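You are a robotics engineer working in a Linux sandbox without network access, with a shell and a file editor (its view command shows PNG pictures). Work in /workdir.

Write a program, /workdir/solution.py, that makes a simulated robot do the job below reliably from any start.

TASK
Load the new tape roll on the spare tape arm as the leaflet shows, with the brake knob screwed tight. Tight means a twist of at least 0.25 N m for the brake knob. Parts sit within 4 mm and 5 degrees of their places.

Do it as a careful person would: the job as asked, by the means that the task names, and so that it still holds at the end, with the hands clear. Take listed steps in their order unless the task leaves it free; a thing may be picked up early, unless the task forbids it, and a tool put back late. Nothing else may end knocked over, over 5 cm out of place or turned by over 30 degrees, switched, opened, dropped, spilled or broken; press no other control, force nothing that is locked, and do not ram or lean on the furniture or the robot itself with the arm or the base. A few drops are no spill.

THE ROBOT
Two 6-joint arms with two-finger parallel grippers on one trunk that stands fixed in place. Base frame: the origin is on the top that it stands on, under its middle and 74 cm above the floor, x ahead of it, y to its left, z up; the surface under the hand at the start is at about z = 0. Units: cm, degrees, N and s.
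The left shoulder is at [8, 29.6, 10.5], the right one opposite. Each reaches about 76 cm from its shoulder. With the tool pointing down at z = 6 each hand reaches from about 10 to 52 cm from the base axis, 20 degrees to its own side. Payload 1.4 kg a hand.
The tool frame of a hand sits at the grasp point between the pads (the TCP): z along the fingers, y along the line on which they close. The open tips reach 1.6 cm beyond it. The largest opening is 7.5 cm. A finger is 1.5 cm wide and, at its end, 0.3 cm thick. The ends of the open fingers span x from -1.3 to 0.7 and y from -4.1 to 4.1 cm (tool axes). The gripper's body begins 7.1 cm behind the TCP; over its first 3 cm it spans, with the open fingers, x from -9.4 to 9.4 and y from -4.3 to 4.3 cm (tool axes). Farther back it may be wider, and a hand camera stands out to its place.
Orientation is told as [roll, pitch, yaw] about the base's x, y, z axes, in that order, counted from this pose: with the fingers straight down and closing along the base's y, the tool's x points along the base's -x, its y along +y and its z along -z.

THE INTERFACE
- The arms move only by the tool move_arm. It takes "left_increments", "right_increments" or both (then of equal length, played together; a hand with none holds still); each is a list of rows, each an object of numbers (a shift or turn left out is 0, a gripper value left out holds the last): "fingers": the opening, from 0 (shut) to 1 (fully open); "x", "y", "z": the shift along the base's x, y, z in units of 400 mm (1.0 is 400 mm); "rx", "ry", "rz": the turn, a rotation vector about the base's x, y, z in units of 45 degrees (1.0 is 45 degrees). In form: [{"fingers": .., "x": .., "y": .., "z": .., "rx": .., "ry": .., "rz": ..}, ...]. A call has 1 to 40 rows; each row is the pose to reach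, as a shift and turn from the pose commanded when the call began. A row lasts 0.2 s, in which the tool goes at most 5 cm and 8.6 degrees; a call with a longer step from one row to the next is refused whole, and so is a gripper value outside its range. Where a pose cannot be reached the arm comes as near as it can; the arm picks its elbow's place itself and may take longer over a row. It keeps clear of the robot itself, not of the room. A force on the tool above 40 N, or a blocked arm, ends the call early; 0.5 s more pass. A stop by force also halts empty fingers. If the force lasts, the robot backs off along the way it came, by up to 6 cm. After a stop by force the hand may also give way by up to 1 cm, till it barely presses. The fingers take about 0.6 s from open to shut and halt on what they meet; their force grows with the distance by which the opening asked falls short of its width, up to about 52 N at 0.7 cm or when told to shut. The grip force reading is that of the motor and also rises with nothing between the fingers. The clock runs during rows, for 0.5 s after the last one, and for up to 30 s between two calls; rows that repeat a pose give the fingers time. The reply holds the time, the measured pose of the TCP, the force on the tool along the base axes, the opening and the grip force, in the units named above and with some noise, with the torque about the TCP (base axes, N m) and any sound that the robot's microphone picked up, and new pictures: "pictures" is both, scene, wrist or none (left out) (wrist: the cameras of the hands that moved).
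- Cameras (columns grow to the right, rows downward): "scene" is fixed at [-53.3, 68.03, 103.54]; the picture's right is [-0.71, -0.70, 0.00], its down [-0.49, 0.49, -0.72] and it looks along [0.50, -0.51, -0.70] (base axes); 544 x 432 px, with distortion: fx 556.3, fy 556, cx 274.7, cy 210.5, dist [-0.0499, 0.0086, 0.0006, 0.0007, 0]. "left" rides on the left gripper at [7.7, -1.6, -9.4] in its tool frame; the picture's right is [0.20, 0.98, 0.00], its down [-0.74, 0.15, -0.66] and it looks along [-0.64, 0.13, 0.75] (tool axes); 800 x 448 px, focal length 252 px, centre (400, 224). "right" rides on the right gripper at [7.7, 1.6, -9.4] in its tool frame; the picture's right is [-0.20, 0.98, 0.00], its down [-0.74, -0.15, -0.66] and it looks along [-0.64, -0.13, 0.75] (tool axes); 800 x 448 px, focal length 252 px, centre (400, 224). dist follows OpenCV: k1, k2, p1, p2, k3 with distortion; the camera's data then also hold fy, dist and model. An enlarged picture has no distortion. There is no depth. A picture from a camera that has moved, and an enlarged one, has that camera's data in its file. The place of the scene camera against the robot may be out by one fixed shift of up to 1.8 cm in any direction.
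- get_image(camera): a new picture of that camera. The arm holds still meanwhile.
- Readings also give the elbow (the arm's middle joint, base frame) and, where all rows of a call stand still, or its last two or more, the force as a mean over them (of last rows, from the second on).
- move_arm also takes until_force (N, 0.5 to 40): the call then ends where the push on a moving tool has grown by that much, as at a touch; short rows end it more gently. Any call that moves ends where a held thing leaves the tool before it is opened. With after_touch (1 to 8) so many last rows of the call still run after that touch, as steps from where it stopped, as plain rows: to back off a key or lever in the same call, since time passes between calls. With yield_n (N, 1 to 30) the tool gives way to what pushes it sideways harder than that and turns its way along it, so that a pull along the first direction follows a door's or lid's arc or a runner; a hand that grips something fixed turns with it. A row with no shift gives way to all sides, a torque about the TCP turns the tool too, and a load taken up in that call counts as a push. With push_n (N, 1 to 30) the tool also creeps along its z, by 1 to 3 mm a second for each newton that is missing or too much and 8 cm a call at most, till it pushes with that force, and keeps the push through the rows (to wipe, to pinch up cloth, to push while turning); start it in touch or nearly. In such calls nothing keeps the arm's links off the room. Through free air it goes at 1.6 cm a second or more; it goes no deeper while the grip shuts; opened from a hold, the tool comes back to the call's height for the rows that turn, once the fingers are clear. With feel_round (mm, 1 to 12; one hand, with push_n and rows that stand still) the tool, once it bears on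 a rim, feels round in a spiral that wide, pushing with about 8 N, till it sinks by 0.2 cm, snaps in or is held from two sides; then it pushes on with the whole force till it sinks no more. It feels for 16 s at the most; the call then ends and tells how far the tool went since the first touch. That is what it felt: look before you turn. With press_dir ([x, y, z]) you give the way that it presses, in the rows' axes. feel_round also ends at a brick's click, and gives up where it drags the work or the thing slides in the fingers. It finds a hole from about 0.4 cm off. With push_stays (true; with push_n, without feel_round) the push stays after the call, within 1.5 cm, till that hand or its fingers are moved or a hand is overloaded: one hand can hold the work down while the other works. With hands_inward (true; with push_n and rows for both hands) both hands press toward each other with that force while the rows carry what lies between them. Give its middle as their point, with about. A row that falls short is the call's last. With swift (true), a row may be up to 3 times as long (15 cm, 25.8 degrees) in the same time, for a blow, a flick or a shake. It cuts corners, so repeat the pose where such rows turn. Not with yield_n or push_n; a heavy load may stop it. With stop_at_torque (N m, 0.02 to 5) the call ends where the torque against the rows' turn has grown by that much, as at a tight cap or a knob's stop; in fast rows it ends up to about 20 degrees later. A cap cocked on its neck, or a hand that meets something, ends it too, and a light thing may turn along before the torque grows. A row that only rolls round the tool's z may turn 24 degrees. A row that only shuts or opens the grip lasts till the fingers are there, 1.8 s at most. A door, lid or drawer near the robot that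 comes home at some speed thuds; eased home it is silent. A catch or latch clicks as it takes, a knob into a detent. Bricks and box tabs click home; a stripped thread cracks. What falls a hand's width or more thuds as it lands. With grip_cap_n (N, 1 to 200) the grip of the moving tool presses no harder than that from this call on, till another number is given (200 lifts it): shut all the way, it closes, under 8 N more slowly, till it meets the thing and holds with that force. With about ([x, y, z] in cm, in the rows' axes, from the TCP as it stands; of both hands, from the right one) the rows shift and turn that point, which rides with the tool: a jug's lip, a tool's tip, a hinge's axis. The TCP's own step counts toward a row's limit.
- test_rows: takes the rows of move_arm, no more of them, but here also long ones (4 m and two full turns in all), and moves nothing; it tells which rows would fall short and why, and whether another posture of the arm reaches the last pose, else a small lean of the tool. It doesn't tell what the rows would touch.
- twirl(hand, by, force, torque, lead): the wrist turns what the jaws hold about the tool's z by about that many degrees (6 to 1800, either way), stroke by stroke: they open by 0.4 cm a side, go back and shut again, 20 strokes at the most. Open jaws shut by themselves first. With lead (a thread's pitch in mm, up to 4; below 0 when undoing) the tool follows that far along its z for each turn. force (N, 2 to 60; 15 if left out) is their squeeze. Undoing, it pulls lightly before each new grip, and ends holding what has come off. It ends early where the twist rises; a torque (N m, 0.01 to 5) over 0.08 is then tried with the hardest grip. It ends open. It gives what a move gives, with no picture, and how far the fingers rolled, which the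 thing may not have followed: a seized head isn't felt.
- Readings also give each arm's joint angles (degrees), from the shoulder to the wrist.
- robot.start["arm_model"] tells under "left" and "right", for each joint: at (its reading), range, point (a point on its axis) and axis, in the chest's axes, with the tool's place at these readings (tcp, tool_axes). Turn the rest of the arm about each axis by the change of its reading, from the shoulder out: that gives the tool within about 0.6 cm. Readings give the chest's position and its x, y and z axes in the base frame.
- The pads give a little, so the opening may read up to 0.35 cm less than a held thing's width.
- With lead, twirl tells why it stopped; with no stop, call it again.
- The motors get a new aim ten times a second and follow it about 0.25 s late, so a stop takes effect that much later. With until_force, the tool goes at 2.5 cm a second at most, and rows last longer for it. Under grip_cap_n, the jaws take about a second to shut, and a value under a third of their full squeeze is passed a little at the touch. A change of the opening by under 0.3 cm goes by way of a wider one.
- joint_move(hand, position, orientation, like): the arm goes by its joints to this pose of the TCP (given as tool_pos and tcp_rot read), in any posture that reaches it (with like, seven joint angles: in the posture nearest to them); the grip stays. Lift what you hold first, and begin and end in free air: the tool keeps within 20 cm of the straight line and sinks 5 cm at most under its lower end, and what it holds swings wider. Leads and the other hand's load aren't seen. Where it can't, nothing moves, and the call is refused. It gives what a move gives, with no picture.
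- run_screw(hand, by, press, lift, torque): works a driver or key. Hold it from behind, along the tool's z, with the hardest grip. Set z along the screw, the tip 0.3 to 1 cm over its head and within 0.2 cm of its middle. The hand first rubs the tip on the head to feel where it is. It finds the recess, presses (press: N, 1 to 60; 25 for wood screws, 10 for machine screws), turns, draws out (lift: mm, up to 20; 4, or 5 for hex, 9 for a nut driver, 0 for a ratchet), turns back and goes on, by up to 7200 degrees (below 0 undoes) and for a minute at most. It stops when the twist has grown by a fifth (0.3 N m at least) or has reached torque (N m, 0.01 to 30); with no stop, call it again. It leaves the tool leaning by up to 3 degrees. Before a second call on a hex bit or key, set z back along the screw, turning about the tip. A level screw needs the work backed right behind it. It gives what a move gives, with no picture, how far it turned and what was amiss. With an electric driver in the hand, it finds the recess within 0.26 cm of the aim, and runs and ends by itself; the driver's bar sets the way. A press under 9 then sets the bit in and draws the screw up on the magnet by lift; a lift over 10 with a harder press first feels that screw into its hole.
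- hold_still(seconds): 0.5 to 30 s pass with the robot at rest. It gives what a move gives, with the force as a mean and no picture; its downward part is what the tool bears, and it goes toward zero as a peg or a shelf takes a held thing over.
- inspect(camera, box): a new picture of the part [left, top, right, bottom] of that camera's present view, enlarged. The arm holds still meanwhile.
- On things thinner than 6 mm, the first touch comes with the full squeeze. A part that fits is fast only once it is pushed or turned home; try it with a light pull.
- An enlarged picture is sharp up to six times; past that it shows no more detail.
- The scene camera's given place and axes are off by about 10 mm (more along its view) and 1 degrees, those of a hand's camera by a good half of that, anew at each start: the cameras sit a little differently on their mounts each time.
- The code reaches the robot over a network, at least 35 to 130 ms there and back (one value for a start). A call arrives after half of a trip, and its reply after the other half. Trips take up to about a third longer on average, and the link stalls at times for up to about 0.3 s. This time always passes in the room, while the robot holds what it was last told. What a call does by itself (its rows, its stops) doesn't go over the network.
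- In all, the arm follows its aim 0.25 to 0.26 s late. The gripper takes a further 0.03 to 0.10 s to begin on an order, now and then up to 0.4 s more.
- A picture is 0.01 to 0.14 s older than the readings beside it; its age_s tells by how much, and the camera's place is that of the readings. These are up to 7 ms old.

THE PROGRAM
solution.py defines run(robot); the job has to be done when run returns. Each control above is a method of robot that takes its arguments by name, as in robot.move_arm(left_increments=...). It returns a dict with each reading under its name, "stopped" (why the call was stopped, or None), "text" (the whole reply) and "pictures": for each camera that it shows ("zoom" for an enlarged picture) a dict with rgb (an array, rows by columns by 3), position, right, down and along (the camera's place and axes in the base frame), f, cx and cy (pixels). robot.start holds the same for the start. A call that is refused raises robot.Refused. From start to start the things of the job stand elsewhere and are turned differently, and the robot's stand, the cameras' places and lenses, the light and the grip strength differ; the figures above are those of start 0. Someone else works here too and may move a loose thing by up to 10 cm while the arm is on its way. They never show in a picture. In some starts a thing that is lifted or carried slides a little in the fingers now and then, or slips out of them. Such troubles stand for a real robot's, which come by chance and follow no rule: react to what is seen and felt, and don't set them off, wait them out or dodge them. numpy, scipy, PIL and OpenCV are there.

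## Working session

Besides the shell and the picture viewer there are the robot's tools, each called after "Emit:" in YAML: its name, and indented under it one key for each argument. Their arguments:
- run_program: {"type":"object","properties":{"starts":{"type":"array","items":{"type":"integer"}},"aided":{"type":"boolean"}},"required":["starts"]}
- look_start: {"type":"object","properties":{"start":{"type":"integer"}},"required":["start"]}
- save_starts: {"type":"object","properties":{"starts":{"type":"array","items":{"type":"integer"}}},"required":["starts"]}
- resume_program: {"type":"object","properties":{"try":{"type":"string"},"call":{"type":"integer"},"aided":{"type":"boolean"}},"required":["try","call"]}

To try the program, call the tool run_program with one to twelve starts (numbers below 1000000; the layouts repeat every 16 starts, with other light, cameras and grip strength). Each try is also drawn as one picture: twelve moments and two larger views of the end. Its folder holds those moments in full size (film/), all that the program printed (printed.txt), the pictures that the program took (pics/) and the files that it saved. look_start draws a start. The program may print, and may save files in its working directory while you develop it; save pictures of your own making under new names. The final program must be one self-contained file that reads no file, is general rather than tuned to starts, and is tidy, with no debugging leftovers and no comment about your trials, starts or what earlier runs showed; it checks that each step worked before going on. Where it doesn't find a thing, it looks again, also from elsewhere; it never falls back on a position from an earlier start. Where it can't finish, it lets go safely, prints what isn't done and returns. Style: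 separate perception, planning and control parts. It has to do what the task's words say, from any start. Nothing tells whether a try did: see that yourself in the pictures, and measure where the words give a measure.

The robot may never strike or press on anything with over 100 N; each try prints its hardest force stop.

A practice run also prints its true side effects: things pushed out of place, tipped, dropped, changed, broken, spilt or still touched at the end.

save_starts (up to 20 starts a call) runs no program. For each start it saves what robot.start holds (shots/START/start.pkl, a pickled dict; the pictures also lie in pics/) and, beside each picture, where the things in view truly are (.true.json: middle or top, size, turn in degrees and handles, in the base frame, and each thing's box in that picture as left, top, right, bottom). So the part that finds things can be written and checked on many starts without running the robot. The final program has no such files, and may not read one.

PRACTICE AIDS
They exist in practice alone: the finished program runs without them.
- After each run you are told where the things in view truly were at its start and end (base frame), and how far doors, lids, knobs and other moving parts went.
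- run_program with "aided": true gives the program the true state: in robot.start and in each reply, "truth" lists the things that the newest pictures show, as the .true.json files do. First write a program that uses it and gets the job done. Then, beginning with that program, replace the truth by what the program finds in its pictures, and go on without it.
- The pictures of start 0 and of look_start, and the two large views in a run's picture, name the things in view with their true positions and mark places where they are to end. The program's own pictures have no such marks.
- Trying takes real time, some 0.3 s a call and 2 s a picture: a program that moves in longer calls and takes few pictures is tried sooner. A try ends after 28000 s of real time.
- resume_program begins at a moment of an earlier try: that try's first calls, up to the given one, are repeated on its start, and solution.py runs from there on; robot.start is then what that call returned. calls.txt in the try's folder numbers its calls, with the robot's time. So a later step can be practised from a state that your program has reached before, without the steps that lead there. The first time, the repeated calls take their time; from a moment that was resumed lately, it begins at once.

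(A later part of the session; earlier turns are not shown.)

```bash
cd /workdir && cat src/b_models.py
```

```text
# ======================================================================================
# Models: the things of the job and the robot's own body
# ======================================================================================

TABLE = (150, 138, 115)
BLACK, RED, ORANGE, CREAM, CARD = (30, 29, 26), (140, 25, 22), (200, 125, 20), (175, 155, 100), (125, 120, 110)
BROWN, SLATE, PLATE, STEEL, BRASS = (105, 55, 35), (72, 77, 72), (135, 133, 120), (140, 132, 115), (150, 115, 50)
FINGER_GREY = (55, 50, 45)

WASHER_TOP, SHOULDER, SPINDLE_TIP = 3.1, 9.6, 12.2
THREAD_START, THREAD_PITCH = 11.05, 0.125     # where the loose knob comes to rest; its way per turn


@dataclass
class Thing:
    """A thing stands on its frame's xy plane; its z axis is the one the spindle runs along."""
    title: str
    solids: list
    radius: float           # of the whole thing
    height: float
    period: float           # the turn after which it looks the same (0: it is round)
    patch: tuple            # its mark from above: hue, height, ring of that hue, ring free of it
    seat: float = 0.0       # the height at which it stands on the tape arm
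    grip_width: float = 0.0
    grip_height: float = 0.0    # of the fingertips above its underside
    grip_offset: float = 0.0    # of the grip from its axis, along the closing line
    capture: float = 0.0        # the height of its underside when it first meets what guides it
    least_match: float = 0.55   # the share of its outline that must show for it to count as seen
    shadow: float = -1.0        # below this height its outline is lost in its own shadow

    @cached_property
    def skeleton(self):
        """Points along all its edges."""
        return np.vstack([solid.edges(np.zeros(3), 0.7)[0] for solid in self.solids])

    def span(self, pose):
        """The heights of its lowest and highest points at a pose."""
        heights = carry(pose, self.skeleton)[:, 2]
        return heights.min(), heights.max()


def hub_solids():
    rib = [(r, y, z) for r, z in ((1.0, 0.3), (3.73, 0.3), (3.73, 3.85), (3.33, 4.85), (1.0, 4.85)) for y in (-0.29, 0.29)]
    return [Tube(4.78, 0, 0.3, BLACK), Tube(1.29, 0.3, 6.57, BLACK, bore=0.62, bevel=0.1),
            *(Hull(carry(spin(k * 120 * DEG), rib), BLACK) for k in range(3))]


def roll_solids():
    return [Tube(8.1, 0.06, 4.74, CREAM, bore=4.15), Tube(4.15, 0.04, 4.76, CARD, bore=3.82),
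            *(Tube(8.03, z, z + 0.06, ORANGE, bore=4.15, bevel=0.05) for z in (0, 4.74))]


def disc_solids():
    return [Tube(5.2, 0, 0.4, RED, bore=1.4, bevel=0.06), Tube(2.1, 0.4, 2.0, RED, bore=1.4, bevel=0.06)]


def knob_solids():
    a = np.radians([-18, -10, -3.5, 3.5, 10, 18])
    lobe = np.vstack([(2.14 + 0.28 * np.cos(6 * a))[:, None] * np.c_[np.cos(a), np.sin(a), 0 * a], (1, 0, 0)])
    return [Tube(1.9, 0, 0.85, BLACK, bevel=0.12), Tube(1.88, 0.85, 2.35, BLACK, bore=0.68, bevel=0.15),
            Tube(0.68, 0.85, 2.35, BRASS),
            *(prism(carry(spin(k * 60 * DEG), lobe), 0.82, 2.38, BLACK, 0.35) for k in range(6))]


def tape_arm_solids():
    bar = [*(ring(2.12, 0, 14, 90 * DEG, 270 * DEG) - (0.35, 0, 0)), (19.3, 2.1), (19.3, -2.1), (20, 1.4), (20, -1.4)]
    return [box((-2.9, 7.15), (-2.9, 2.9), (0, 2), SLATE, 0.2), box((7.15, 16.9), (-5.4, 5.4), (0, 2), SLATE, 0.2),
            prism(bar, 2, 2.75, SLATE), prism(bar, 2.75, 2.8, PLATE), Tube(2.0, 2.8, WASHER_TOP, BROWN, bevel=0.04),
            Tube(0.6, WASHER_TOP, SHOULDER, STEEL, bevel=0.1), Tube(0.4, SHOULDER, SPINDLE_TIP, STEEL, bevel=0.25)]


THINGS = {
    "arm": Thing("tape arm", tape_arm_solids(), 20.0, SPINDLE_TIP, 360 * DEG,
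                 ("brown", WASHER_TOP, (0.8, 1.7), (2.6, 3.6)), least_match=0.5, shadow=0.4),
    "hub": Thing("hub", hub_solids(), 4.8, 6.6, 120 * DEG, ("black", 0.3, (0.0, 4.4), (5.6, 7.0)),
                 seat=WASHER_TOP, grip_width=2.55, grip_height=5.15, capture=SPINDLE_TIP),
    "roll": Thing("tape roll", roll_solids(), 8.1, 4.8, 0.0, ("orange", 4.8, (4.6, 7.5), (9.0, 10.5)),
                  seat=WASHER_TOP + 0.4, grip_width=4.4, grip_height=2.0, grip_offset=5.95, capture=WASHER_TOP + 4.8),
    "disc": Thing("keeper disc", disc_solids(), 5.2, 2.0, 0.0, ("red", 0.4, (2.0, 4.7), (5.9, 7.2)),
                  seat=WASHER_TOP + 5.2, grip_width=4.1, grip_height=0.75, capture=WASHER_TOP + 6.6),
    "knob": Thing("brake knob", knob_solids(), 2.4, 2.35, 60 * DEG, ("black", 2.35, (1.05, 1.7), (3.2, 4.4)),
                  seat=WASHER_TOP + 7.2, grip_width=4.55, grip_height=0.7, capture=SPINDLE_TIP),
}
ORDER = ("hub", "roll", "disc", "knob")

FULL_GAP, FINGERTIP = 7.5, 1.6
# Sections of a finger along the tool's z: z, near edge, far edge, pad face, back.
FINGER = np.array([(1.6, 0.54, -0.53, 0.0, 0.29), (0.3, 0.56, -1.93, 0.06, 0.5), (-1.14, 0.59, -3.13, 0.125, 0.73),
                   (-3.2, 0.62, -4.9, 0.22, 1.555), (-4.99, 0.65, -6.33, 0.3, 2.27), (-6.1, 0.65, -8.5, 0.35, 2.3)])
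FINGERS = {side: [Hull([(x, side * y, z) for z, near, far, pad, back in FINGER[k:k + 2]
                        for x, y in ((near, pad), (near, back), (far, pad), (far, pad + 0.25))], FINGER_GREY)
                  for k in range(len(FINGER) - 1)] for side in (1, -1)}
PALM = box((-9.4, 1.0), (-6.6, 6.6), (-10.5, -5.8))
HAND_SHADE = Hull([*product((1.2, -1), (-4.6, 4.6), (2.2,)), *product((1.5, -9.4), (-7, 7), (-5, -10.5))])
# Balls (x, y, z, radius) that fill a finger, and the rest of the hand, in the tool's frame.
FINGER_BALLS = np.array([(0, 0.15, 1.2, 0.45), (0, 0.25, 0.3, 0.6), (-1.1, 0.25, 0.3, 0.6), (-0.2, 0.4, -1.1, 0.8),
                         (-2.1, 0.3, -1.1, 0.8), (-0.5, 0.8, -2.9, 1.15), (-3.3, 0.5, -2.9, 1.1), (-0.7, 1.2, -4.9, 1.45),
                         (-3.5, 1.1, -5, 1.4), (-6.6, 1.1, -5.8, 1.5)])
HAND_BALLS = np.array([*((x, y, -8.3, 2.2) for x, y in product((-1, -4.4, -7.8), (-2.9, 0, 2.9))),
                       (-4.4, 0, -12.5, 3.4), (-4.4, 0, -17, 3.4), (2.5, 0, -13.5, 1.8), (8.3, 0, -10.2, 3.3)])
MAST_BALLS = np.array([(-2, 0, 2, 5.5), (-2, 0, 8, 4.5), *((-2 - 0.3 * k, 0, 8 + k, 4) for k in range(5, 50, 5))])

# Balls along the links: from one joint toward another, the share of that way, the radius.
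LINKS = [(0, 0, 0, 5.0), (0, 1, 1, 5.0), *((1, 2, s, 3.8) for s in (0.25, 0.5, 0.75)), (1, 2, 1, 5.0),
         *((2, 3, s, 4.2) for s in (0.25, 0.5, 0.75)), (2, 3, 1, 4.5), (3, 4, 1, 4.3), (4, 5, 1, 3.8)]
LINK_BALLS = len(LINKS)


def robot_balls(tool, joints, gap):
    """Balls that fill an arm, from its foot to its fingers, for poses of its tool and joints."""
    own = np.vstack([HAND_BALLS, *((FINGER_BALLS + (0, gap / 2, 0, 0)) * (1, side, 1, 1) for side in (1, -1))])
    centres = np.stack([joints[..., a, :] * (1 - s) + joints[..., b, :] * s for a, b, s, _ in LINKS], -2)
    return (np.concatenate([centres, carry(tool, own[:, :3])], -2),
            np.r_[[radius for *_, radius in LINKS], own[:, 3]])
```

```bash
cd /workdir && cat src/c_perception.py
```

```text
# ======================================================================================
# Perception: one filter holds the arms' calibration and the places of all things
# ======================================================================================

class World:
    """An extended Kalman filter over poses.

    Per arm it holds where the arm stands, the offsets of its joints, the play in them and how
    its camera sits.  Per thing it holds a pose relative to what carries it: the table (None),
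    a hand or the tape arm.  The table top is the plane z = 0.
    """

    def __init__(self, start):
        self.chain = {hand: Chain(start, hand) for hand in HANDS}
        self.q, self.gap, self.value, self.parent = {}, {}, {}, {}
        keys = [*product(HANDS, ("stand", "offset", "play", "mount")), *THINGS]
        self.slot = {key: slice(6 * k, 6 * k + 6) for k, key in enumerate(keys)}
        self.covariance = np.zeros((6 * len(keys),) * 2)
        self.read(start)
        for hand in HANDS:
            picture = start["pictures"][hand]
            axes = Rotation.from_matrix(np.array([picture[k] for k in ("right", "down", "along")]).T).as_matrix()
            self.value[hand, "mount"] = inverse(motor_pose(start, hand)) @ frame(picture["position"], axes)
            self.value[hand, "stand"] = np.eye(4)
            self.value[hand, "offset"], self.value[hand, "play"] = np.zeros(6), np.zeros(6)
        self.doubt_calibration(1.0)

    def forget(self, key, spread):
        rows = self.slot[key]
        self.covariance[rows], self.covariance[:, rows] = 0, 0
        self.loosen(key, spread)

    def loosen(self, key, spread, about=np.eye(4)):
        """Add doubt to a pose, along and round the axes of the frame `about` within it."""
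        root = adjoint(about) * spread
        self.covariance[self.slot[key], self.slot[key]] += root @ root.T

    def doubt_calibration(self, share):
        for hand in HANDS:
            self.forget((hand, "stand"), share * np.r_[1.5, 1.5, 1.5, 0.7 * DEG, 0.7 * DEG, 0])
            self.forget((hand, "offset"), share * np.radians([1.2, 1, 1, 3, 2, 2]))
            self.forget((hand, "mount"), share * np.r_[[0.45] * 3, [0.7 * DEG] * 3])
            self.forget((hand, "play"), np.full(6, 0.12 * DEG))

    def read(self, reply):
        """Take in the arms' readings; the play in a joint is new once the joint has moved."""
        for hand, chain in self.chain.items():
            q = chain.solve(motor_pose(reply, hand), np.radians(reply[hand + "_joint angles"])[chain.moving])[0]
            if hand in self.q:
                moved = np.abs(q - self.q[hand]).max()
                kept = np.exp(-moved / (20 * DEG)) * (0.9 if moved > 0.05 * DEG else 1)
                rows = self.slot[hand, "play"]
                self.value[hand, "play"] *= kept
                self.covariance[rows] *= kept
                self.covariance[:, rows] *= kept
                play = 0.25 if self.parent.get("roll") == hand else 0.12
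                self.loosen((hand, "play"), np.full(6, play * DEG * np.sqrt(1 - kept ** 2)))
                self.loosen((hand, "offset"), np.full(6, 0.02 * DEG * (1 - kept)))
            self.q[hand], self.gap[hand] = q, reply[hand + "_finger_gap"]

    def put(self, name, parent, pose, spread):
        """Start afresh with a thing at `pose` relative to `parent`."""
        self.parent[name], self.value[name] = parent, pose
        self.forget(name, np.multiply(spread, (1, 1, 1, 1, 1, THINGS[name].period > 0)))

    def turn(self, name, angle):
        """Turn the belief about a thing round its own axis."""
        rows, back = self.slot[name], adjoint(spin(-angle))
        self.value[name] = self.value[name] @ spin(angle)
        self.covariance[rows] = back @ self.covariance[rows]
        self.covariance[:, rows] = self.covariance[:, rows] @ back.T

    def save(self):
        return deepcopy((self.value, self.parent, self.covariance))

    def restore(self, saved):
        self.value, self.parent, self.covariance = saved

    def lose(self, name):
        self.parent.pop(name, None)

    def on(self, parent):
        return [name for name, carrier in self.parent.items() if carrier == parent and name != "arm"]

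    def hand_over(self, name, parent, spread):
        self.put(name, parent, inverse(self.pose(parent)) @ self.pose(name), spread)

    def hold_to(self, name, pose, spread):
        """Update with the knowledge that a thing has about `pose`, whatever its turn."""
        miss = inverse(self.value[name]) @ pose @ spin(heading(self.value[name]))
        information = np.diag(np.r_[np.square(spread) ** -1.0, 0])
        self.absorb(name, self.parent[name], information, information @ twist_of(miss), np.zeros((6, 6)))

    @contextmanager
    def supposing(self, **places):
        """For planning: as if some things had another (parent, pose)."""
        parents, values = dict(self.parent), dict(self.value)
        for name, (parent, pose) in places.items():
            self.parent[name], self.value[name] = parent, pose
        try:
            yield
        finally:
            self.parent, self.value = parents, values

    def joint_error(self, hand):
        return self.value[hand, "offset"] + self.value[hand, "play"]

    def arm(self, hand, q=None):
        """The true tool pose and joint places of an arm whose motors read `q`."""
        tool, joints, _ = self.chain[hand].forward((self.q[hand] if q is None else q) + self.joint_error(hand))
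        return self.value[hand, "stand"] @ tool, carry(self.value[hand, "stand"], joints)

    def posture(self, hand, poses, seed):
        """What the motors must read for the tool to be truly at `poses`, and the margin to their limits."""
        chain, error = self.chain[hand], self.joint_error(hand)
        q, margin = chain.solve(inverse(self.value[hand, "stand"]) @ poses, seed + error)
        inside = np.minimum(q - error - chain.limits[:, 0], chain.limits[:, 1] - q + error).min(-1)
        return q - error, np.where(np.isfinite(margin), inside, margin)

    def balls(self, hand, q=None, gap=None):
        return robot_balls(*self.arm(hand, q), self.gap[hand] if gap is None else gap)

    def pose(self, key):
        """The pose of a hand, of a thing or of a camera (hand, "mount")."""
        if key is None:
            return np.eye(4)
        if key in HANDS:
            return self.arm(key)[0]
        return self.pose(self.parent[key] if key in THINGS else key[0]) @ self.value[key]

    def rates(self, key):
        """How that pose moves, as a twist in the base frame, with each value of the filter."""
        if key in THINGS or isinstance(key, tuple):
            rates = self.rates(self.parent[key] if key in THINGS else key[0])
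            rates[:, self.slot[key]] = adjoint(self.pose(key))
            return rates
        rates = np.zeros((6, len(self.covariance)))
        if key is not None:
            _, points, axes = self.chain[key].forward(self.q[key] + self.joint_error(key))
            stand = adjoint(self.value[key, "stand"])
            rates[:, self.slot[key, "stand"]] = stand
            rates[:, self.slot[key, "offset"]] = rates[:, self.slot[key, "play"]] = \
                stand @ np.c_[np.cross(points, axes), axes].T
        return rates

    def relative_rates(self, key, other):
        """How `key` moves against `other`, as a twist in its own frame."""
        return adjoint(inverse(self.pose(key))) @ (self.rates(key) - self.rates(other))

    def uncertainty(self, key, other):
        rates = self.relative_rates(key, other)
        return rates @ self.covariance @ rates.T

    def absorb(self, key, other, information, pull, noise):
        """Update with a measured twist of `key` against `other`, given in information form."""
        rates = self.relative_rates(key, other)
        cross = self.covariance @ rates.T
        gain = cross @ inverse(np.eye(6) + information @ (rates @ cross + noise))
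        self.covariance -= gain @ information @ cross.T
        self.covariance = (self.covariance + self.covariance.T) / 2
        step = gain @ pull
        for name, value in self.value.items():
            change = step[self.slot[name]]
            self.value[name] = value + change if value.ndim == 1 else value @ nudge(change)


def motor_pose(reply, hand):
    axes = Rotation.from_euler("xyz", reply[hand + "_tcp_rot"], degrees=True).as_matrix() @ np.diag([-1.0, 1, -1])
    return frame(reply[hand + "_tool_pos"], axes)


class View:
    """A picture of a hand's camera, with the arms' postures when it was taken."""

    def __init__(self, hand, picture, reply, tint=1.0):
        self.hand, self.reply, self.camera = hand, reply, (hand, "mount")
        self.focal, self.centre = picture["f"], np.array([picture["cx"], picture["cy"]])
        self.rgb = picture["rgb"].astype(np.float32) * np.float32(tint)
        self.size = np.array(self.rgb.shape[1::-1])
        self.slopes = {}

    def project(self, points):
        return self.centre + self.focal * points[..., :2] / np.maximum(points[..., 2:], 0.1)

    def rays(self, pixels):
        return np.c_[(pixels - self.centre) / self.focal, np.ones(len(pixels))]

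    def inside(self, pixels, border=3):
        return ((pixels > border) & (pixels < self.size - border)).all(-1)

    def flow(self, pose, points):
        """The pixels of a thing's points, and how they move with a twist of the thing."""
        seen = carry(pose, points)
        lens = np.zeros((len(points), 2, 3))
        lens[:, 0, 0] = lens[:, 1, 1] = 1
        lens[:, :, 2] = -seen[:, :2] / seen[:, 2:]
        lens = lens @ pose[:3, :3] * (self.focal / seen[:, 2, None, None])
        return self.project(seen), np.concatenate([lens, np.cross(points[:, None], lens)], 2)

    def slope(self, blur):
        """The colour gradient, scaled so that it gives the height of a step."""
        if blur not in self.slopes:
            soft = cv2.GaussianBlur(self.rgb, (0, 0), blur) * (np.hypot(blur, 1) * 2.5 / 8)
            self.slopes[blur] = np.dstack([cv2.Sobel(soft, -1, 1, 0), cv2.Sobel(soft, -1, 0, 1)])
        return self.slopes[blur]


def finger_solids(gap):
    return [(shift(y=side * gap / 2), solid) for side in (1, -1) for solid in FINGERS[side]]


def body_solids(world, key):
    """(pose in the body, solid) for a thing, or for the fingers of a hand."""
    return finger_solids(world.gap[key]) if key in HANDS else [(np.eye(4), solid) for solid in THINGS[key].solids]


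def trace(world, view, pixels, moved=None):
    """What the camera should see at each pixel: the solid (None: table), whether that is sure, and its depth.

    `moved` gives a body and the pose relative to the camera that it is to be tried at.
    """
    camera = inverse(world.pose(view.camera))
    rays = view.rays(pixels)
    depth, seen = np.full(len(rays), np.inf), np.full(len(rays), None)
    for key in (*world.parent, view.hand):
        pose = moved[1] if moved and moved[0] == key else camera @ world.pose(key)
        for place, solid in body_solids(world, key) + [(np.eye(4), PALM)] * (key == view.hand):
            local = inverse(pose @ place)
            reach = solid.hit(local[:3, 3], rays @ local[:3, :3].T)
            seen[reach < depth] = solid
            depth = np.minimum(depth, reach)
    sure = seen != PALM
    own_links = (column[:10] for column in world.balls(view.hand))
    for centres, radii in (world.balls(other_hand(view.hand)), own_links, (MAST_BALLS[:, :3], MAST_BALLS[:, 3])):
        centres = carry(camera, centres)
        along = unit(rays) @ centres.T
        sure &= ~(((centres ** 2).sum(1) - along ** 2 < (radii + 0.15) ** 2) & (along > 0)
                  & (along - radii < (depth * length(rays))[:, None] + 0.5)).any(1)
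    return seen, sure, depth


def other_hand(hand):
    return HANDS[1 - HANDS.index(hand)]


SHADE = 0.85


class Outline:
    """The edges of a body that a view should show, if the body has `pose` against the camera."""

    def __init__(self, world, view, key, pose):
        eye = inverse(pose)[:3, 3]
        size = 4.0 if key in HANDS else min(THINGS[key].radius, 6.0)
        found = []
        for place, solid in body_solids(world, key):
            local = pose @ place
            points, tangents = solid.edges(eye - place[:3, 3], max(size / 14, 2 * length(eye) / view.focal))
            seen = carry(local, points)
            pixels = view.project(seen)
            normals = unit(view.project(carry(local, points + 0.01 * tangents)) - pixels)[:, ::-1] * (1, -1)
            step = normals * (0.004 * view.focal / seen[:, 2:])
            plus, minus = (np.isfinite(solid.hit(eye - place[:3, 3], view.rays(pixels + s) @ local[:3, :3]))
                           for s in (step, -step))
            keep = (plus != minus) & (seen[:, 2] > 3) & view.inside(pixels, 6)
            inward = np.where(plus, 1, -1)[:, None]
            into = inward * unit(np.cross(tangents, points + place[:3, 3] - eye))
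            points = points + into * solid.bevel * (np.abs(into[:, 2]) + length(into[:, :2]) - 1)[:, None]
            found.append((carry(place, points)[keep], pixels[keep], (inward * normals)[keep], np.full(keep.sum(), solid)))
        points, pixels, normals, owners = (np.concatenate(column) for column in zip(*found))
        solids, sure, _ = trace(world, view, np.vstack([pixels + 1.5 * normals, pixels - 1.5 * normals]), (key, pose))
        inner, outer = np.array([getattr(solid, "colour", None) or TABLE for solid in solids], float).reshape(2, -1, 3)
        contrast, shading = inner - outer, unit(inner + outer)
        keep = (solids[:len(points)] == owners) & sure.reshape(2, -1).all(0) & (length(contrast) > 55)
        if key in THINGS:
            keep &= points[:, 2] > THINGS[key].shadow
        self.points, self.normals, self.owners = points[keep], normals[keep], owners[keep]
        # Where the hue tells the two sides apart, a mere change of brightness counts for little.
        weights = (contrast - SHADE * shading * (contrast * shading).sum(1, keepdims=True))[keep]
        self.weights = weights / (weights * contrast[keep]).sum(1, keepdims=True)

    def __len__(self):
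        return len(self.points)


def search_outline(view, outline, pose, prior):
    """The twist, within the prior, that lays the outline best on the picture's edges."""
    some = np.linspace(0, len(outline) - 1, min(len(outline), 110)).astype(int)
    pixels, flow = view.flow(pose, outline.points[some])
    normals, weights = outline.normals[some], outline.weights[some]
    across, along = ((n[:, :, None] * weights[:, None, :]).reshape(-1, 6).astype(np.float32)
                     for n in (normals, normals[:, ::-1] * (1, -1)))
    root = np.linalg.cholesky(prior + 1e-10 * np.eye(6))
    _, effect, mix = np.linalg.svd((flow @ root).reshape(-1, 6) / np.sqrt(len(some)), full_matrices=False)
    basis = root @ mix.T
    flow = (flow @ basis).reshape(-1, 6)
    random = np.random.default_rng(0)
    tries = random.normal(size=(int(np.clip(60 * effect[0], 200, 2000)), 6)) * 1.4
< truncated lines 299-326 >
...s = np.clip(here, 0, 0.9) * ((here >= before) & (here > after))
    best = (peaks * np.exp(-0.5 * (steps[1:-1] / reach) ** 2)).argmax(1)
    before, here, after, strength = (x[np.arange(len(best)), best] for x in (before, here, after, peaks))
    return steps[best + 1] + np.clip(0.25 * (before - after) / (before - 2 * here + after - 1e-9), -0.25, 0.25), strength


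@dataclass
class Match:
    twist: np.ndarray
    information: np.ndarray
    pull: np.ndarray
    count: int          # edge points that should show
    quality: float      # the share of them that do


def match_outline(world, view, key, pose, prior):
    """Fit a body to a view, starting from `pose` against the camera; None if too little of it shows."""
    outline = Outline(world, view, key, pose)
    if len(outline) < 20:
        return None
    twist = search_outline(view, outline, pose, prior)
    for reaches in ((4, 3), (2.5, 2, 2)):
        outline = Outline(world, view, key, pose @ nudge(twist))
        if len(outline) < 20:
            return None
        tolerance = 0.45 + 0.015 * view.focal / np.median(carry(pose, outline.points)[:, 2])
        for reach in reaches:
            pixels, flow = view.flow(pose @ nudge(twist), outline.points)
            rates = np.einsum("pa,pak->pk", outline.normals, flow)
            offsets, strength = find_edges(view, outline, pixels, reach * tolerance)
            offsets += rates @ twist
            for _ in range(3):
                miss = (offsets - rates @ twist) / tolerance
                weight = (strength > 0.25) / (1 + miss ** 2) / tolerance ** 2 * min(1, 80 / len(outline))
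                information = rates.T @ (rates * weight[:, None])
                pull = rates.T @ (weight * offsets)
                twist = prior @ np.linalg.solve(np.eye(6) + information @ prior, pull)
    return Match(twist, information, pull, len(outline), np.mean((strength > 0.25) * np.exp(-miss ** 2 / 4)))


def model_noise(pose):
    """How far a fitted pose is off for reasons that more edge points cannot cure."""
    sight = inverse(pose)[:3, 3]
    noise = np.diag(np.r_[[0.015] * 3, [0.15 * DEG] * 3] ** 2)
    noise[:3, :3] += 0.004 ** 2 * np.outer(sight, sight)
    return noise


def track(world, view, key, any_turn=False):
    """Refine a body from a view.  True: it is there; False: it is not; None: the view cannot tell."""
    pose = inverse(world.pose(view.camera)) @ world.pose(key)
    noise = model_noise(pose)
    turns = [0.0]
    if any_turn and THINGS[key].period:
        turns = wrap(np.arange(0, THINGS[key].period - 1e-6, 12 * DEG), THINGS[key].period)
        world.loosen(key, (0, 0, 0, 0, 0, 6 * DEG))
    prior = world.uncertainty(key, view.camera) + noise
    matches = []
    for turn in turns:
        back = adjoint(spin(-turn))
        match = match_outline(world, view, key, pose @ spin(turn), back @ prior @ back.T)
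        if match:
            matches.append((match.quality, turn, match))
    if not matches:
        return None
    quality, turn, match = max(matches, key=lambda m: m[0])
    if quality < (THINGS[key].least_match if key in THINGS else 0.6):
        return False
    if turn:
        world.turn(key, turn)
    world.absorb(key, view.camera, match.information, match.pull, model_noise(pose @ spin(turn)))
    return True


def hue_maps(rgb):
    """For each hue of the job's things, how much each pixel has it (0 to 1)."""
    def above(x, low, high):
        return np.clip((x - low) / (high - low), 0, 1)

    red, green, blue = np.moveaxis(np.log(cv2.GaussianBlur(rgb, (0, 0), 0.7) + 10), 2, 0)
    redness, yellowness = red - green, green - blue
    return {"red": above(redness, 0.7, 1.0),
            "orange": above(yellowness, 0.6, 0.9) * above(redness, 0.1, 0.25),
            "brown": (above(redness, 0.25, 0.4) * above(redness, 1.1, 0.85) * above(yellowness, 0.85, 0.6)
                      * above(yellowness, 0.05, 0.2)),
            "black": above(green, 4.3, 4.0) * above(redness, 0.45, 0.25),
            "dark": above(green, 4.6, 4.25) * above(redness, 0.45, 0.25),
            "brass": above(red - blue, 0.45, 0.7)}


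def free_pixels(world, view):
    """The part of a picture that the robot itself does not cover."""
    grid = np.stack(np.meshgrid(*(np.arange(3, n, 6) for n in view.size)), -1)
    solids, sure, _ = trace(world, view, grid.reshape(-1, 2).astype(float))
    free = sure & np.array([getattr(solid, "colour", None) != FINGER_GREY for solid in solids])
    free = cv2.erode(free.reshape(grid.shape[:2]).astype(np.uint8), np.ones((3, 3)))
    return cv2.resize(free, tuple(view.size.tolist()), interpolation=cv2.INTER_NEAREST).astype(np.float32)


CELL, WORK_AREA = 0.25, np.array([(-8.0, -82.0), (68.0, 82.0)])


def from_above(world, view, image, height):
    """An image laid on the level plane at `height`, as a map of the work area (x along columns)."""
    plane = inverse(world.pose(view.camera)) @ np.array(
        [[CELL, 0, WORK_AREA[0, 0]], [0, CELL, WORK_AREA[0, 1]], [0, 0, height], [0, 0, 1]])
    lens = np.array([[view.focal, 0, view.centre[0] - 0.5], [0, view.focal, view.centre[1] - 0.5], [0, 0, 1]])
    columns, rows = np.diff(WORK_AREA, axis=0)[0].astype(int) * round(1 / CELL)
    laid = cv2.warpPerspective(image, lens @ plane[:3], (columns, rows), flags=cv2.INTER_LINEAR | cv2.WARP_INVERSE_MAP)
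    depth = plane[2, 0] * np.arange(columns) + plane[2, 1] * np.arange(rows)[:, None] + plane[2, 2]
    return laid * (depth > 3).astype(np.float32).reshape(depth.shape + (1,) * (laid.ndim - 2))


def table_tint(world, view):
    """The gains that give the table its usual colour in this view; None if too little of it shows."""
    front = np.s_[int(30 / CELL):int(134 / CELL), int(18 / CELL):int(50 / CELL)]
    free = from_above(world, view, free_pixels(world, view), 0)[front] > 0.99
    if free.sum() * CELL ** 2 < 400:
        return None
    return TABLE / np.median(from_above(world, view, view.rgb, 0)[front][free], axis=0)


def ring_mean(image, valid, radii):
    """For each cell of a map, the mean of the valid cells in a ring round it, and the share that is valid."""
    n = int(radii[1] / CELL)
    r = np.hypot(*np.ogrid[-n:n + 1, -n:n + 1]) * CELL
    kernel = ((r >= radii[0]) & (r <= radii[1])).astype(np.float32)
    total, weight = (cv2.filter2D(layer, -1, kernel / kernel.sum(), borderType=cv2.BORDER_CONSTANT)
                     for layer in (image * valid, valid))
    return total / np.maximum(weight, 1e-3), weight


def peaks_of(score, least):
    """(score, x, y) of a map's peaks, highest first."""
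    rows, columns = np.nonzero((score == maximum_filter(score, int(6 / CELL))) & (score > least))
    return sorted(zip(score[rows, columns], *(WORK_AREA[0] + CELL * np.c_[columns, rows]).T), reverse=True)


def sightings(world, view, names):
    """Where a view shows what may be the named things, standing on the table: (score, name, pixel)."""
    hues, free = hue_maps(view.rgb), free_pixels(world, view)
    camera = world.pose(view.camera)
    found = []
    for name in names:
        hue, height, body, halo = THINGS[name].patch
        valid = from_above(world, view, free, height)

        def share(hue, radii):
            mean, weight = ring_mean(from_above(world, view, hues[hue], height), valid, radii)
            return np.where(weight > 0.6, mean, np.nan)

        score = share(hue, body) - share(hue, halo)
        if name == "knob":
            score *= np.clip(share("brass", (0.3, 0.8)) * 3, 0, 1)
        for peak, x, y in peaks_of(np.nan_to_num(score), 0.4):
            if length((x, y) - camera[:2, 3]) < 2.5 * (camera[2, 3] - height):
                found.append((peak, name, view.project(carry(inverse(camera), [(x, y, height)]))[0]))
    return found


def pin(world, view, name, pixel):
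    """Update with the pixel at which a thing's patch was sighted, if it fits what is known."""
    pose = inverse(world.pose(view.camera)) @ world.pose(name)
    patch = np.array([(0, 0, THINGS[name].patch[1])])
    (expected,), (flow,) = view.flow(pose, patch)
    blur = 0.6 * view.focal / length(pose[:3, 3])
    miss = pixel - expected
    spread = flow @ world.uncertainty(name, view.camera) @ flow.T + blur ** 2 * np.eye(2)
    if pose[2, 3] > 3 and miss @ np.linalg.solve(spread, miss) < 16:
        world.absorb(name, view.camera, flow.T @ flow / blur ** 2, flow.T @ miss / blur ** 2, np.zeros((6, 6)))


def locate(world, views, names):
    """Find things on the table afresh.  A sighting counts once the thing's outline fits there."""
    seen = []
    for view in views:
        world.read(view.reply)
        seen += [(*sighting, view) for sighting in sightings(world, view, names)]
    seen.sort(key=lambda sighting: -sighting[0])
    for name in names:
        world.lose(name)
        own = [(pixel, view) for _, what, pixel, view in seen if what == name]
        for pixel, view in own[:6]:
            world.read(view.reply)
            before = world.save()
            camera = world.pose(view.camera)
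            ray = camera[:3, :3] @ view.rays(pixel[None])[0]
            x, y, _ = camera[:3, 3] + ray * (THINGS[name].patch[1] - camera[2, 3]) / ray[2]
            world.put(name, None, shift(x, y), (10, 10, 0.01, 0.1 * DEG, 0.1 * DEG, 0))
            pin(world, view, name, pixel)
            if not any(length((world.pose(other) - world.pose(name))[:2, 3]) < THINGS[other].radius
                       for other in world.on(None) if other != name) and track(world, view, name, any_turn=True):
                break
            world.restore(before)
        for pixel, view in own * (name in world.parent):
            world.read(view.reply)
            pin(world, view, name, pixel)
    world.read(views[-1].reply)
    return [name for name in names if name not in world.parent]


def calibrate(world, views):
    """Fit the arms to views of the whole table, starting from what the sightings gave."""
    for share in (0.5, 0.25):
        world.doubt_calibration(share)
        for name in world.parent:
            world.forget(name, (2 * share, 2 * share, 0.01, 0.1 * DEG, 0.1 * DEG, 3 * DEG * (THINGS[name].period > 0)))
        for view in views:
            world.read(view.reply)
            for key in (view.hand, *world.parent):
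                track(world, view, key)
            view.slopes.clear()


HUES = {BLACK: "dark", RED: "red", ORANGE: "orange", BRASS: "brass"}
LOOK_ALIKE = {"dark": (BLACK, SLATE, FINGER_GREY), "red": (RED,), "orange": (ORANGE,), "brass": ()}


class Clues:
    """What several views show of a part that may lie anywhere, any way up."""

    def __init__(self, world, views, name):
        self.world, self.thing = world, THINGS[name]
        self.size = np.hypot(self.thing.radius, self.thing.height / 2)
        self.levels = np.arange(1.5, 13, 2.5)
        colours = [solid.colour for solid in self.thing.solids]
        rays, maps = [], []
        for view in views:
            world.read(view.reply)
            camera, hues = world.pose(view.camera), hue_maps(view.rgb)
            pixels = np.stack(np.meshgrid(*(np.arange(0.5, n, 2) for n in view.size)), -1).reshape(-1, 2)
            solids, sure, depth = trace(world, view, pixels)
            behind = [getattr(solid, "colour", None) for solid in solids]
            gains = {hue: np.where([colour in alike for colour in behind], 0, 2 * hues[hue][::2, ::2].ravel() - 1)
                     for hue, alike in LOOK_ALIKE.items() if hue in map(HUES.get, colours)}
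            per_solid = np.array([gains.get(HUES.get(colour), 0 * sure) for colour in colours]).T
            directions = view.rays(pixels) @ camera[:3, :3].T
            rays.append(np.c_[np.tile(camera[:3, 3], (len(pixels), 1)), directions, depth, per_solid][sure])
            main = (next(iter(gains.values())) * sure).reshape(view.size[::-1] // 2).astype(np.float32)
            main = cv2.resize(main, tuple(view.size.tolist()))
            maps.append([from_above(world, view, np.dstack([np.maximum(main, 0), np.abs(main)]), z) for z in self.levels])
        self.rays, self.maps = np.vstack(rays), np.sum(maps, axis=0)

    def places(self):
        """Points at which the views agree on a blob of the part's hue and size, the likeliest first."""
        scores = []
        for hue, valid in self.maps.transpose(0, 3, 1, 2):
            (body, seen), (halo, _) = (ring_mean(hue / np.maximum(valid, 1e-3), valid, self.size * np.array(radii))
                                       for radii in ((0, 0.75), (1.2, 1.6)))
            scores.append((body - halo) * np.clip(seen - 1, 0, 1))
        level = np.argmax(scores, axis=0)
        return [np.r_[x, y, self.levels[level[round((y - WORK_AREA[0, 1]) / CELL), round((x - WORK_AREA[0, 0]) / CELL)]]]
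                for _, x, y in peaks_of(np.max(scores, axis=0), 0.2)]

    def support_gap(self, pose):
        """How far the part would float above what lies under it, or sink into the table."""
        points = carry(pose, self.thing.skeleton)
        gaps = [solid.distance(carry(inverse(self.world.pose(other)), points)).min()
                for other in self.world.parent if length((self.world.pose(other) - pose)[:2, 3]) < 30
                for solid in THINGS[other].solids]
        return abs(min([points[:, 2].min(), *gaps]))

    def poses(self, place):
        """The poses near a place that explain the hues best: one for each way up."""
        rays = self.rays[length(np.cross(place - self.rays[:, :3], unit(self.rays[:, 3:6]))) < self.size + 2]
        rays = rays[np.random.default_rng(0).permutation(len(rays))[:4000]]
        eyes, directions, depth, gains = rays[:, :3], rays[:, 3:6], rays[:, 6], rays[:, 7:]
        foot = shift(z=-self.thing.height / 2)
        total = np.maximum(gains.max(1), 0).sum() + 1

        def misfit(middle):
            local = inverse(middle @ foot)
            origins, along = carry(local, eyes), directions @ local[:3, :3].T
            reach = np.array([solid.hit(origins, along) for solid in self.thing.solids])
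            explained = gains[np.arange(len(gains)), reach.argmin(0)][reach.min(0) < depth + 0.5].sum()
            return 1 - explained / total

        def improve(middle, step):
            simplex = np.vstack([np.zeros(6), step * np.diag([1, 1, 1, 0.3, 0.3, 0.3])])
            best = minimize(lambda twist: misfit(middle @ nudge(twist)), np.zeros(6), method="Nelder-Mead",
                            options=dict(initial_simplex=simplex, maxfev=160))
            return middle @ nudge(best.x)

        starts = sorted((frame(place, axes) for axes in Rotation.random(150, random_state=0).as_matrix()), key=misfit)
        best = improve(min((improve(start, 1.0) for start in starts[:5]), key=misfit), 0.5)
        flips = [improve(best @ frame((0, 0, z), turned((np.pi, 0, 0))), 0.5) for z in (0, 0.4 - self.thing.height)]
        return [(misfit(middle), middle @ foot) for middle in (best, min(flips, key=misfit))]
```

```bash
cd /workdir && sed -n 295,330p src/c_perception.py
```

```text
    basis = root @ mix.T
    flow = (flow @ basis).reshape(-1, 6)
    random = np.random.default_rng(0)
    tries = random.normal(size=(int(np.clip(60 * effect[0], 200, 2000)), 6)) * 1.4
    tries[0] = 0
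    for blur in [b for b in (9, 6, 6, 4, 4) if b < effect[0] / 2.5] + [2.5, 2.5, 1.5, 1.5]:
        at = pixels + (tries @ flow.T).reshape(len(tries), -1, 2)
        whole = np.clip(at, 0, view.size - 1).astype(int)
        slope = view.slope(blur)[whole[..., 1], whole[..., 0]]
        match = np.einsum("tpc,pc->tp", slope, across) - np.abs(np.einsum("tpc,pc->tp", slope, along))
        score = (np.clip(match, -0.1, 0.6) * view.inside(at, 0)).mean(1) * 120 - (tries ** 2).sum(1) / 2
        best = tries[np.argsort(-score)[:12]]
        spread = np.minimum(0.6, 0.8 * blur / np.maximum(effect, 1e-6))
        tries = np.vstack([best, np.repeat(best, 25, 0) + random.normal(size=(300, 6)) * spread])
    return basis @ best[0]


def find_edges(view, outline, pixels, reach):
    """For each point of the outline: how far along its normal the edge is, and how strong.

    Sheen and shadow change colours, so any sharp edge counts; one of the expected colours counts more.
    """
    steps = np.arange(-reach - 0.5, reach + 0.75, 0.5)
    at = pixels[:, None] + outline.normals[:, None] * steps[:, None] - 0.5
    slope = cv2.remap(view.slope(0.8), *at.astype(np.float32).transpose(2, 0, 1), cv2.INTER_LINEAR)
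    across, along = (np.einsum("psac,pa->psc", slope.reshape(*at.shape, 3), direction)
                     for direction in (outline.normals, outline.normals[:, ::-1] * (1, -1)))
    expected = np.einsum("psc,pc->ps", across, outline.weights)
    plain = 0.5 * np.tanh(np.maximum(length(across) - 2 * length(along), 0) / 20)
    profile = np.maximum(expected, plain * (expected > -0.2))
    before, here, after = profile[:, :-2], profile[:, 1:-1], profile[:, 2:]
    peaks = np.clip(here, 0, 0.9) * ((here >= before) & (here > after))
    best = (peaks * np.exp(-0.5 * (steps[1:-1] / reach) ** 2)).argmax(1)
    before, here, after, strength = (x[np.arange(len(best)), best] for x in (before, here, after, peaks))
    return steps[best + 1] + np.clip(0.25 * (before - after) / (before - 2 * here + after - 1e-9), -0.25, 0.25), strength
```

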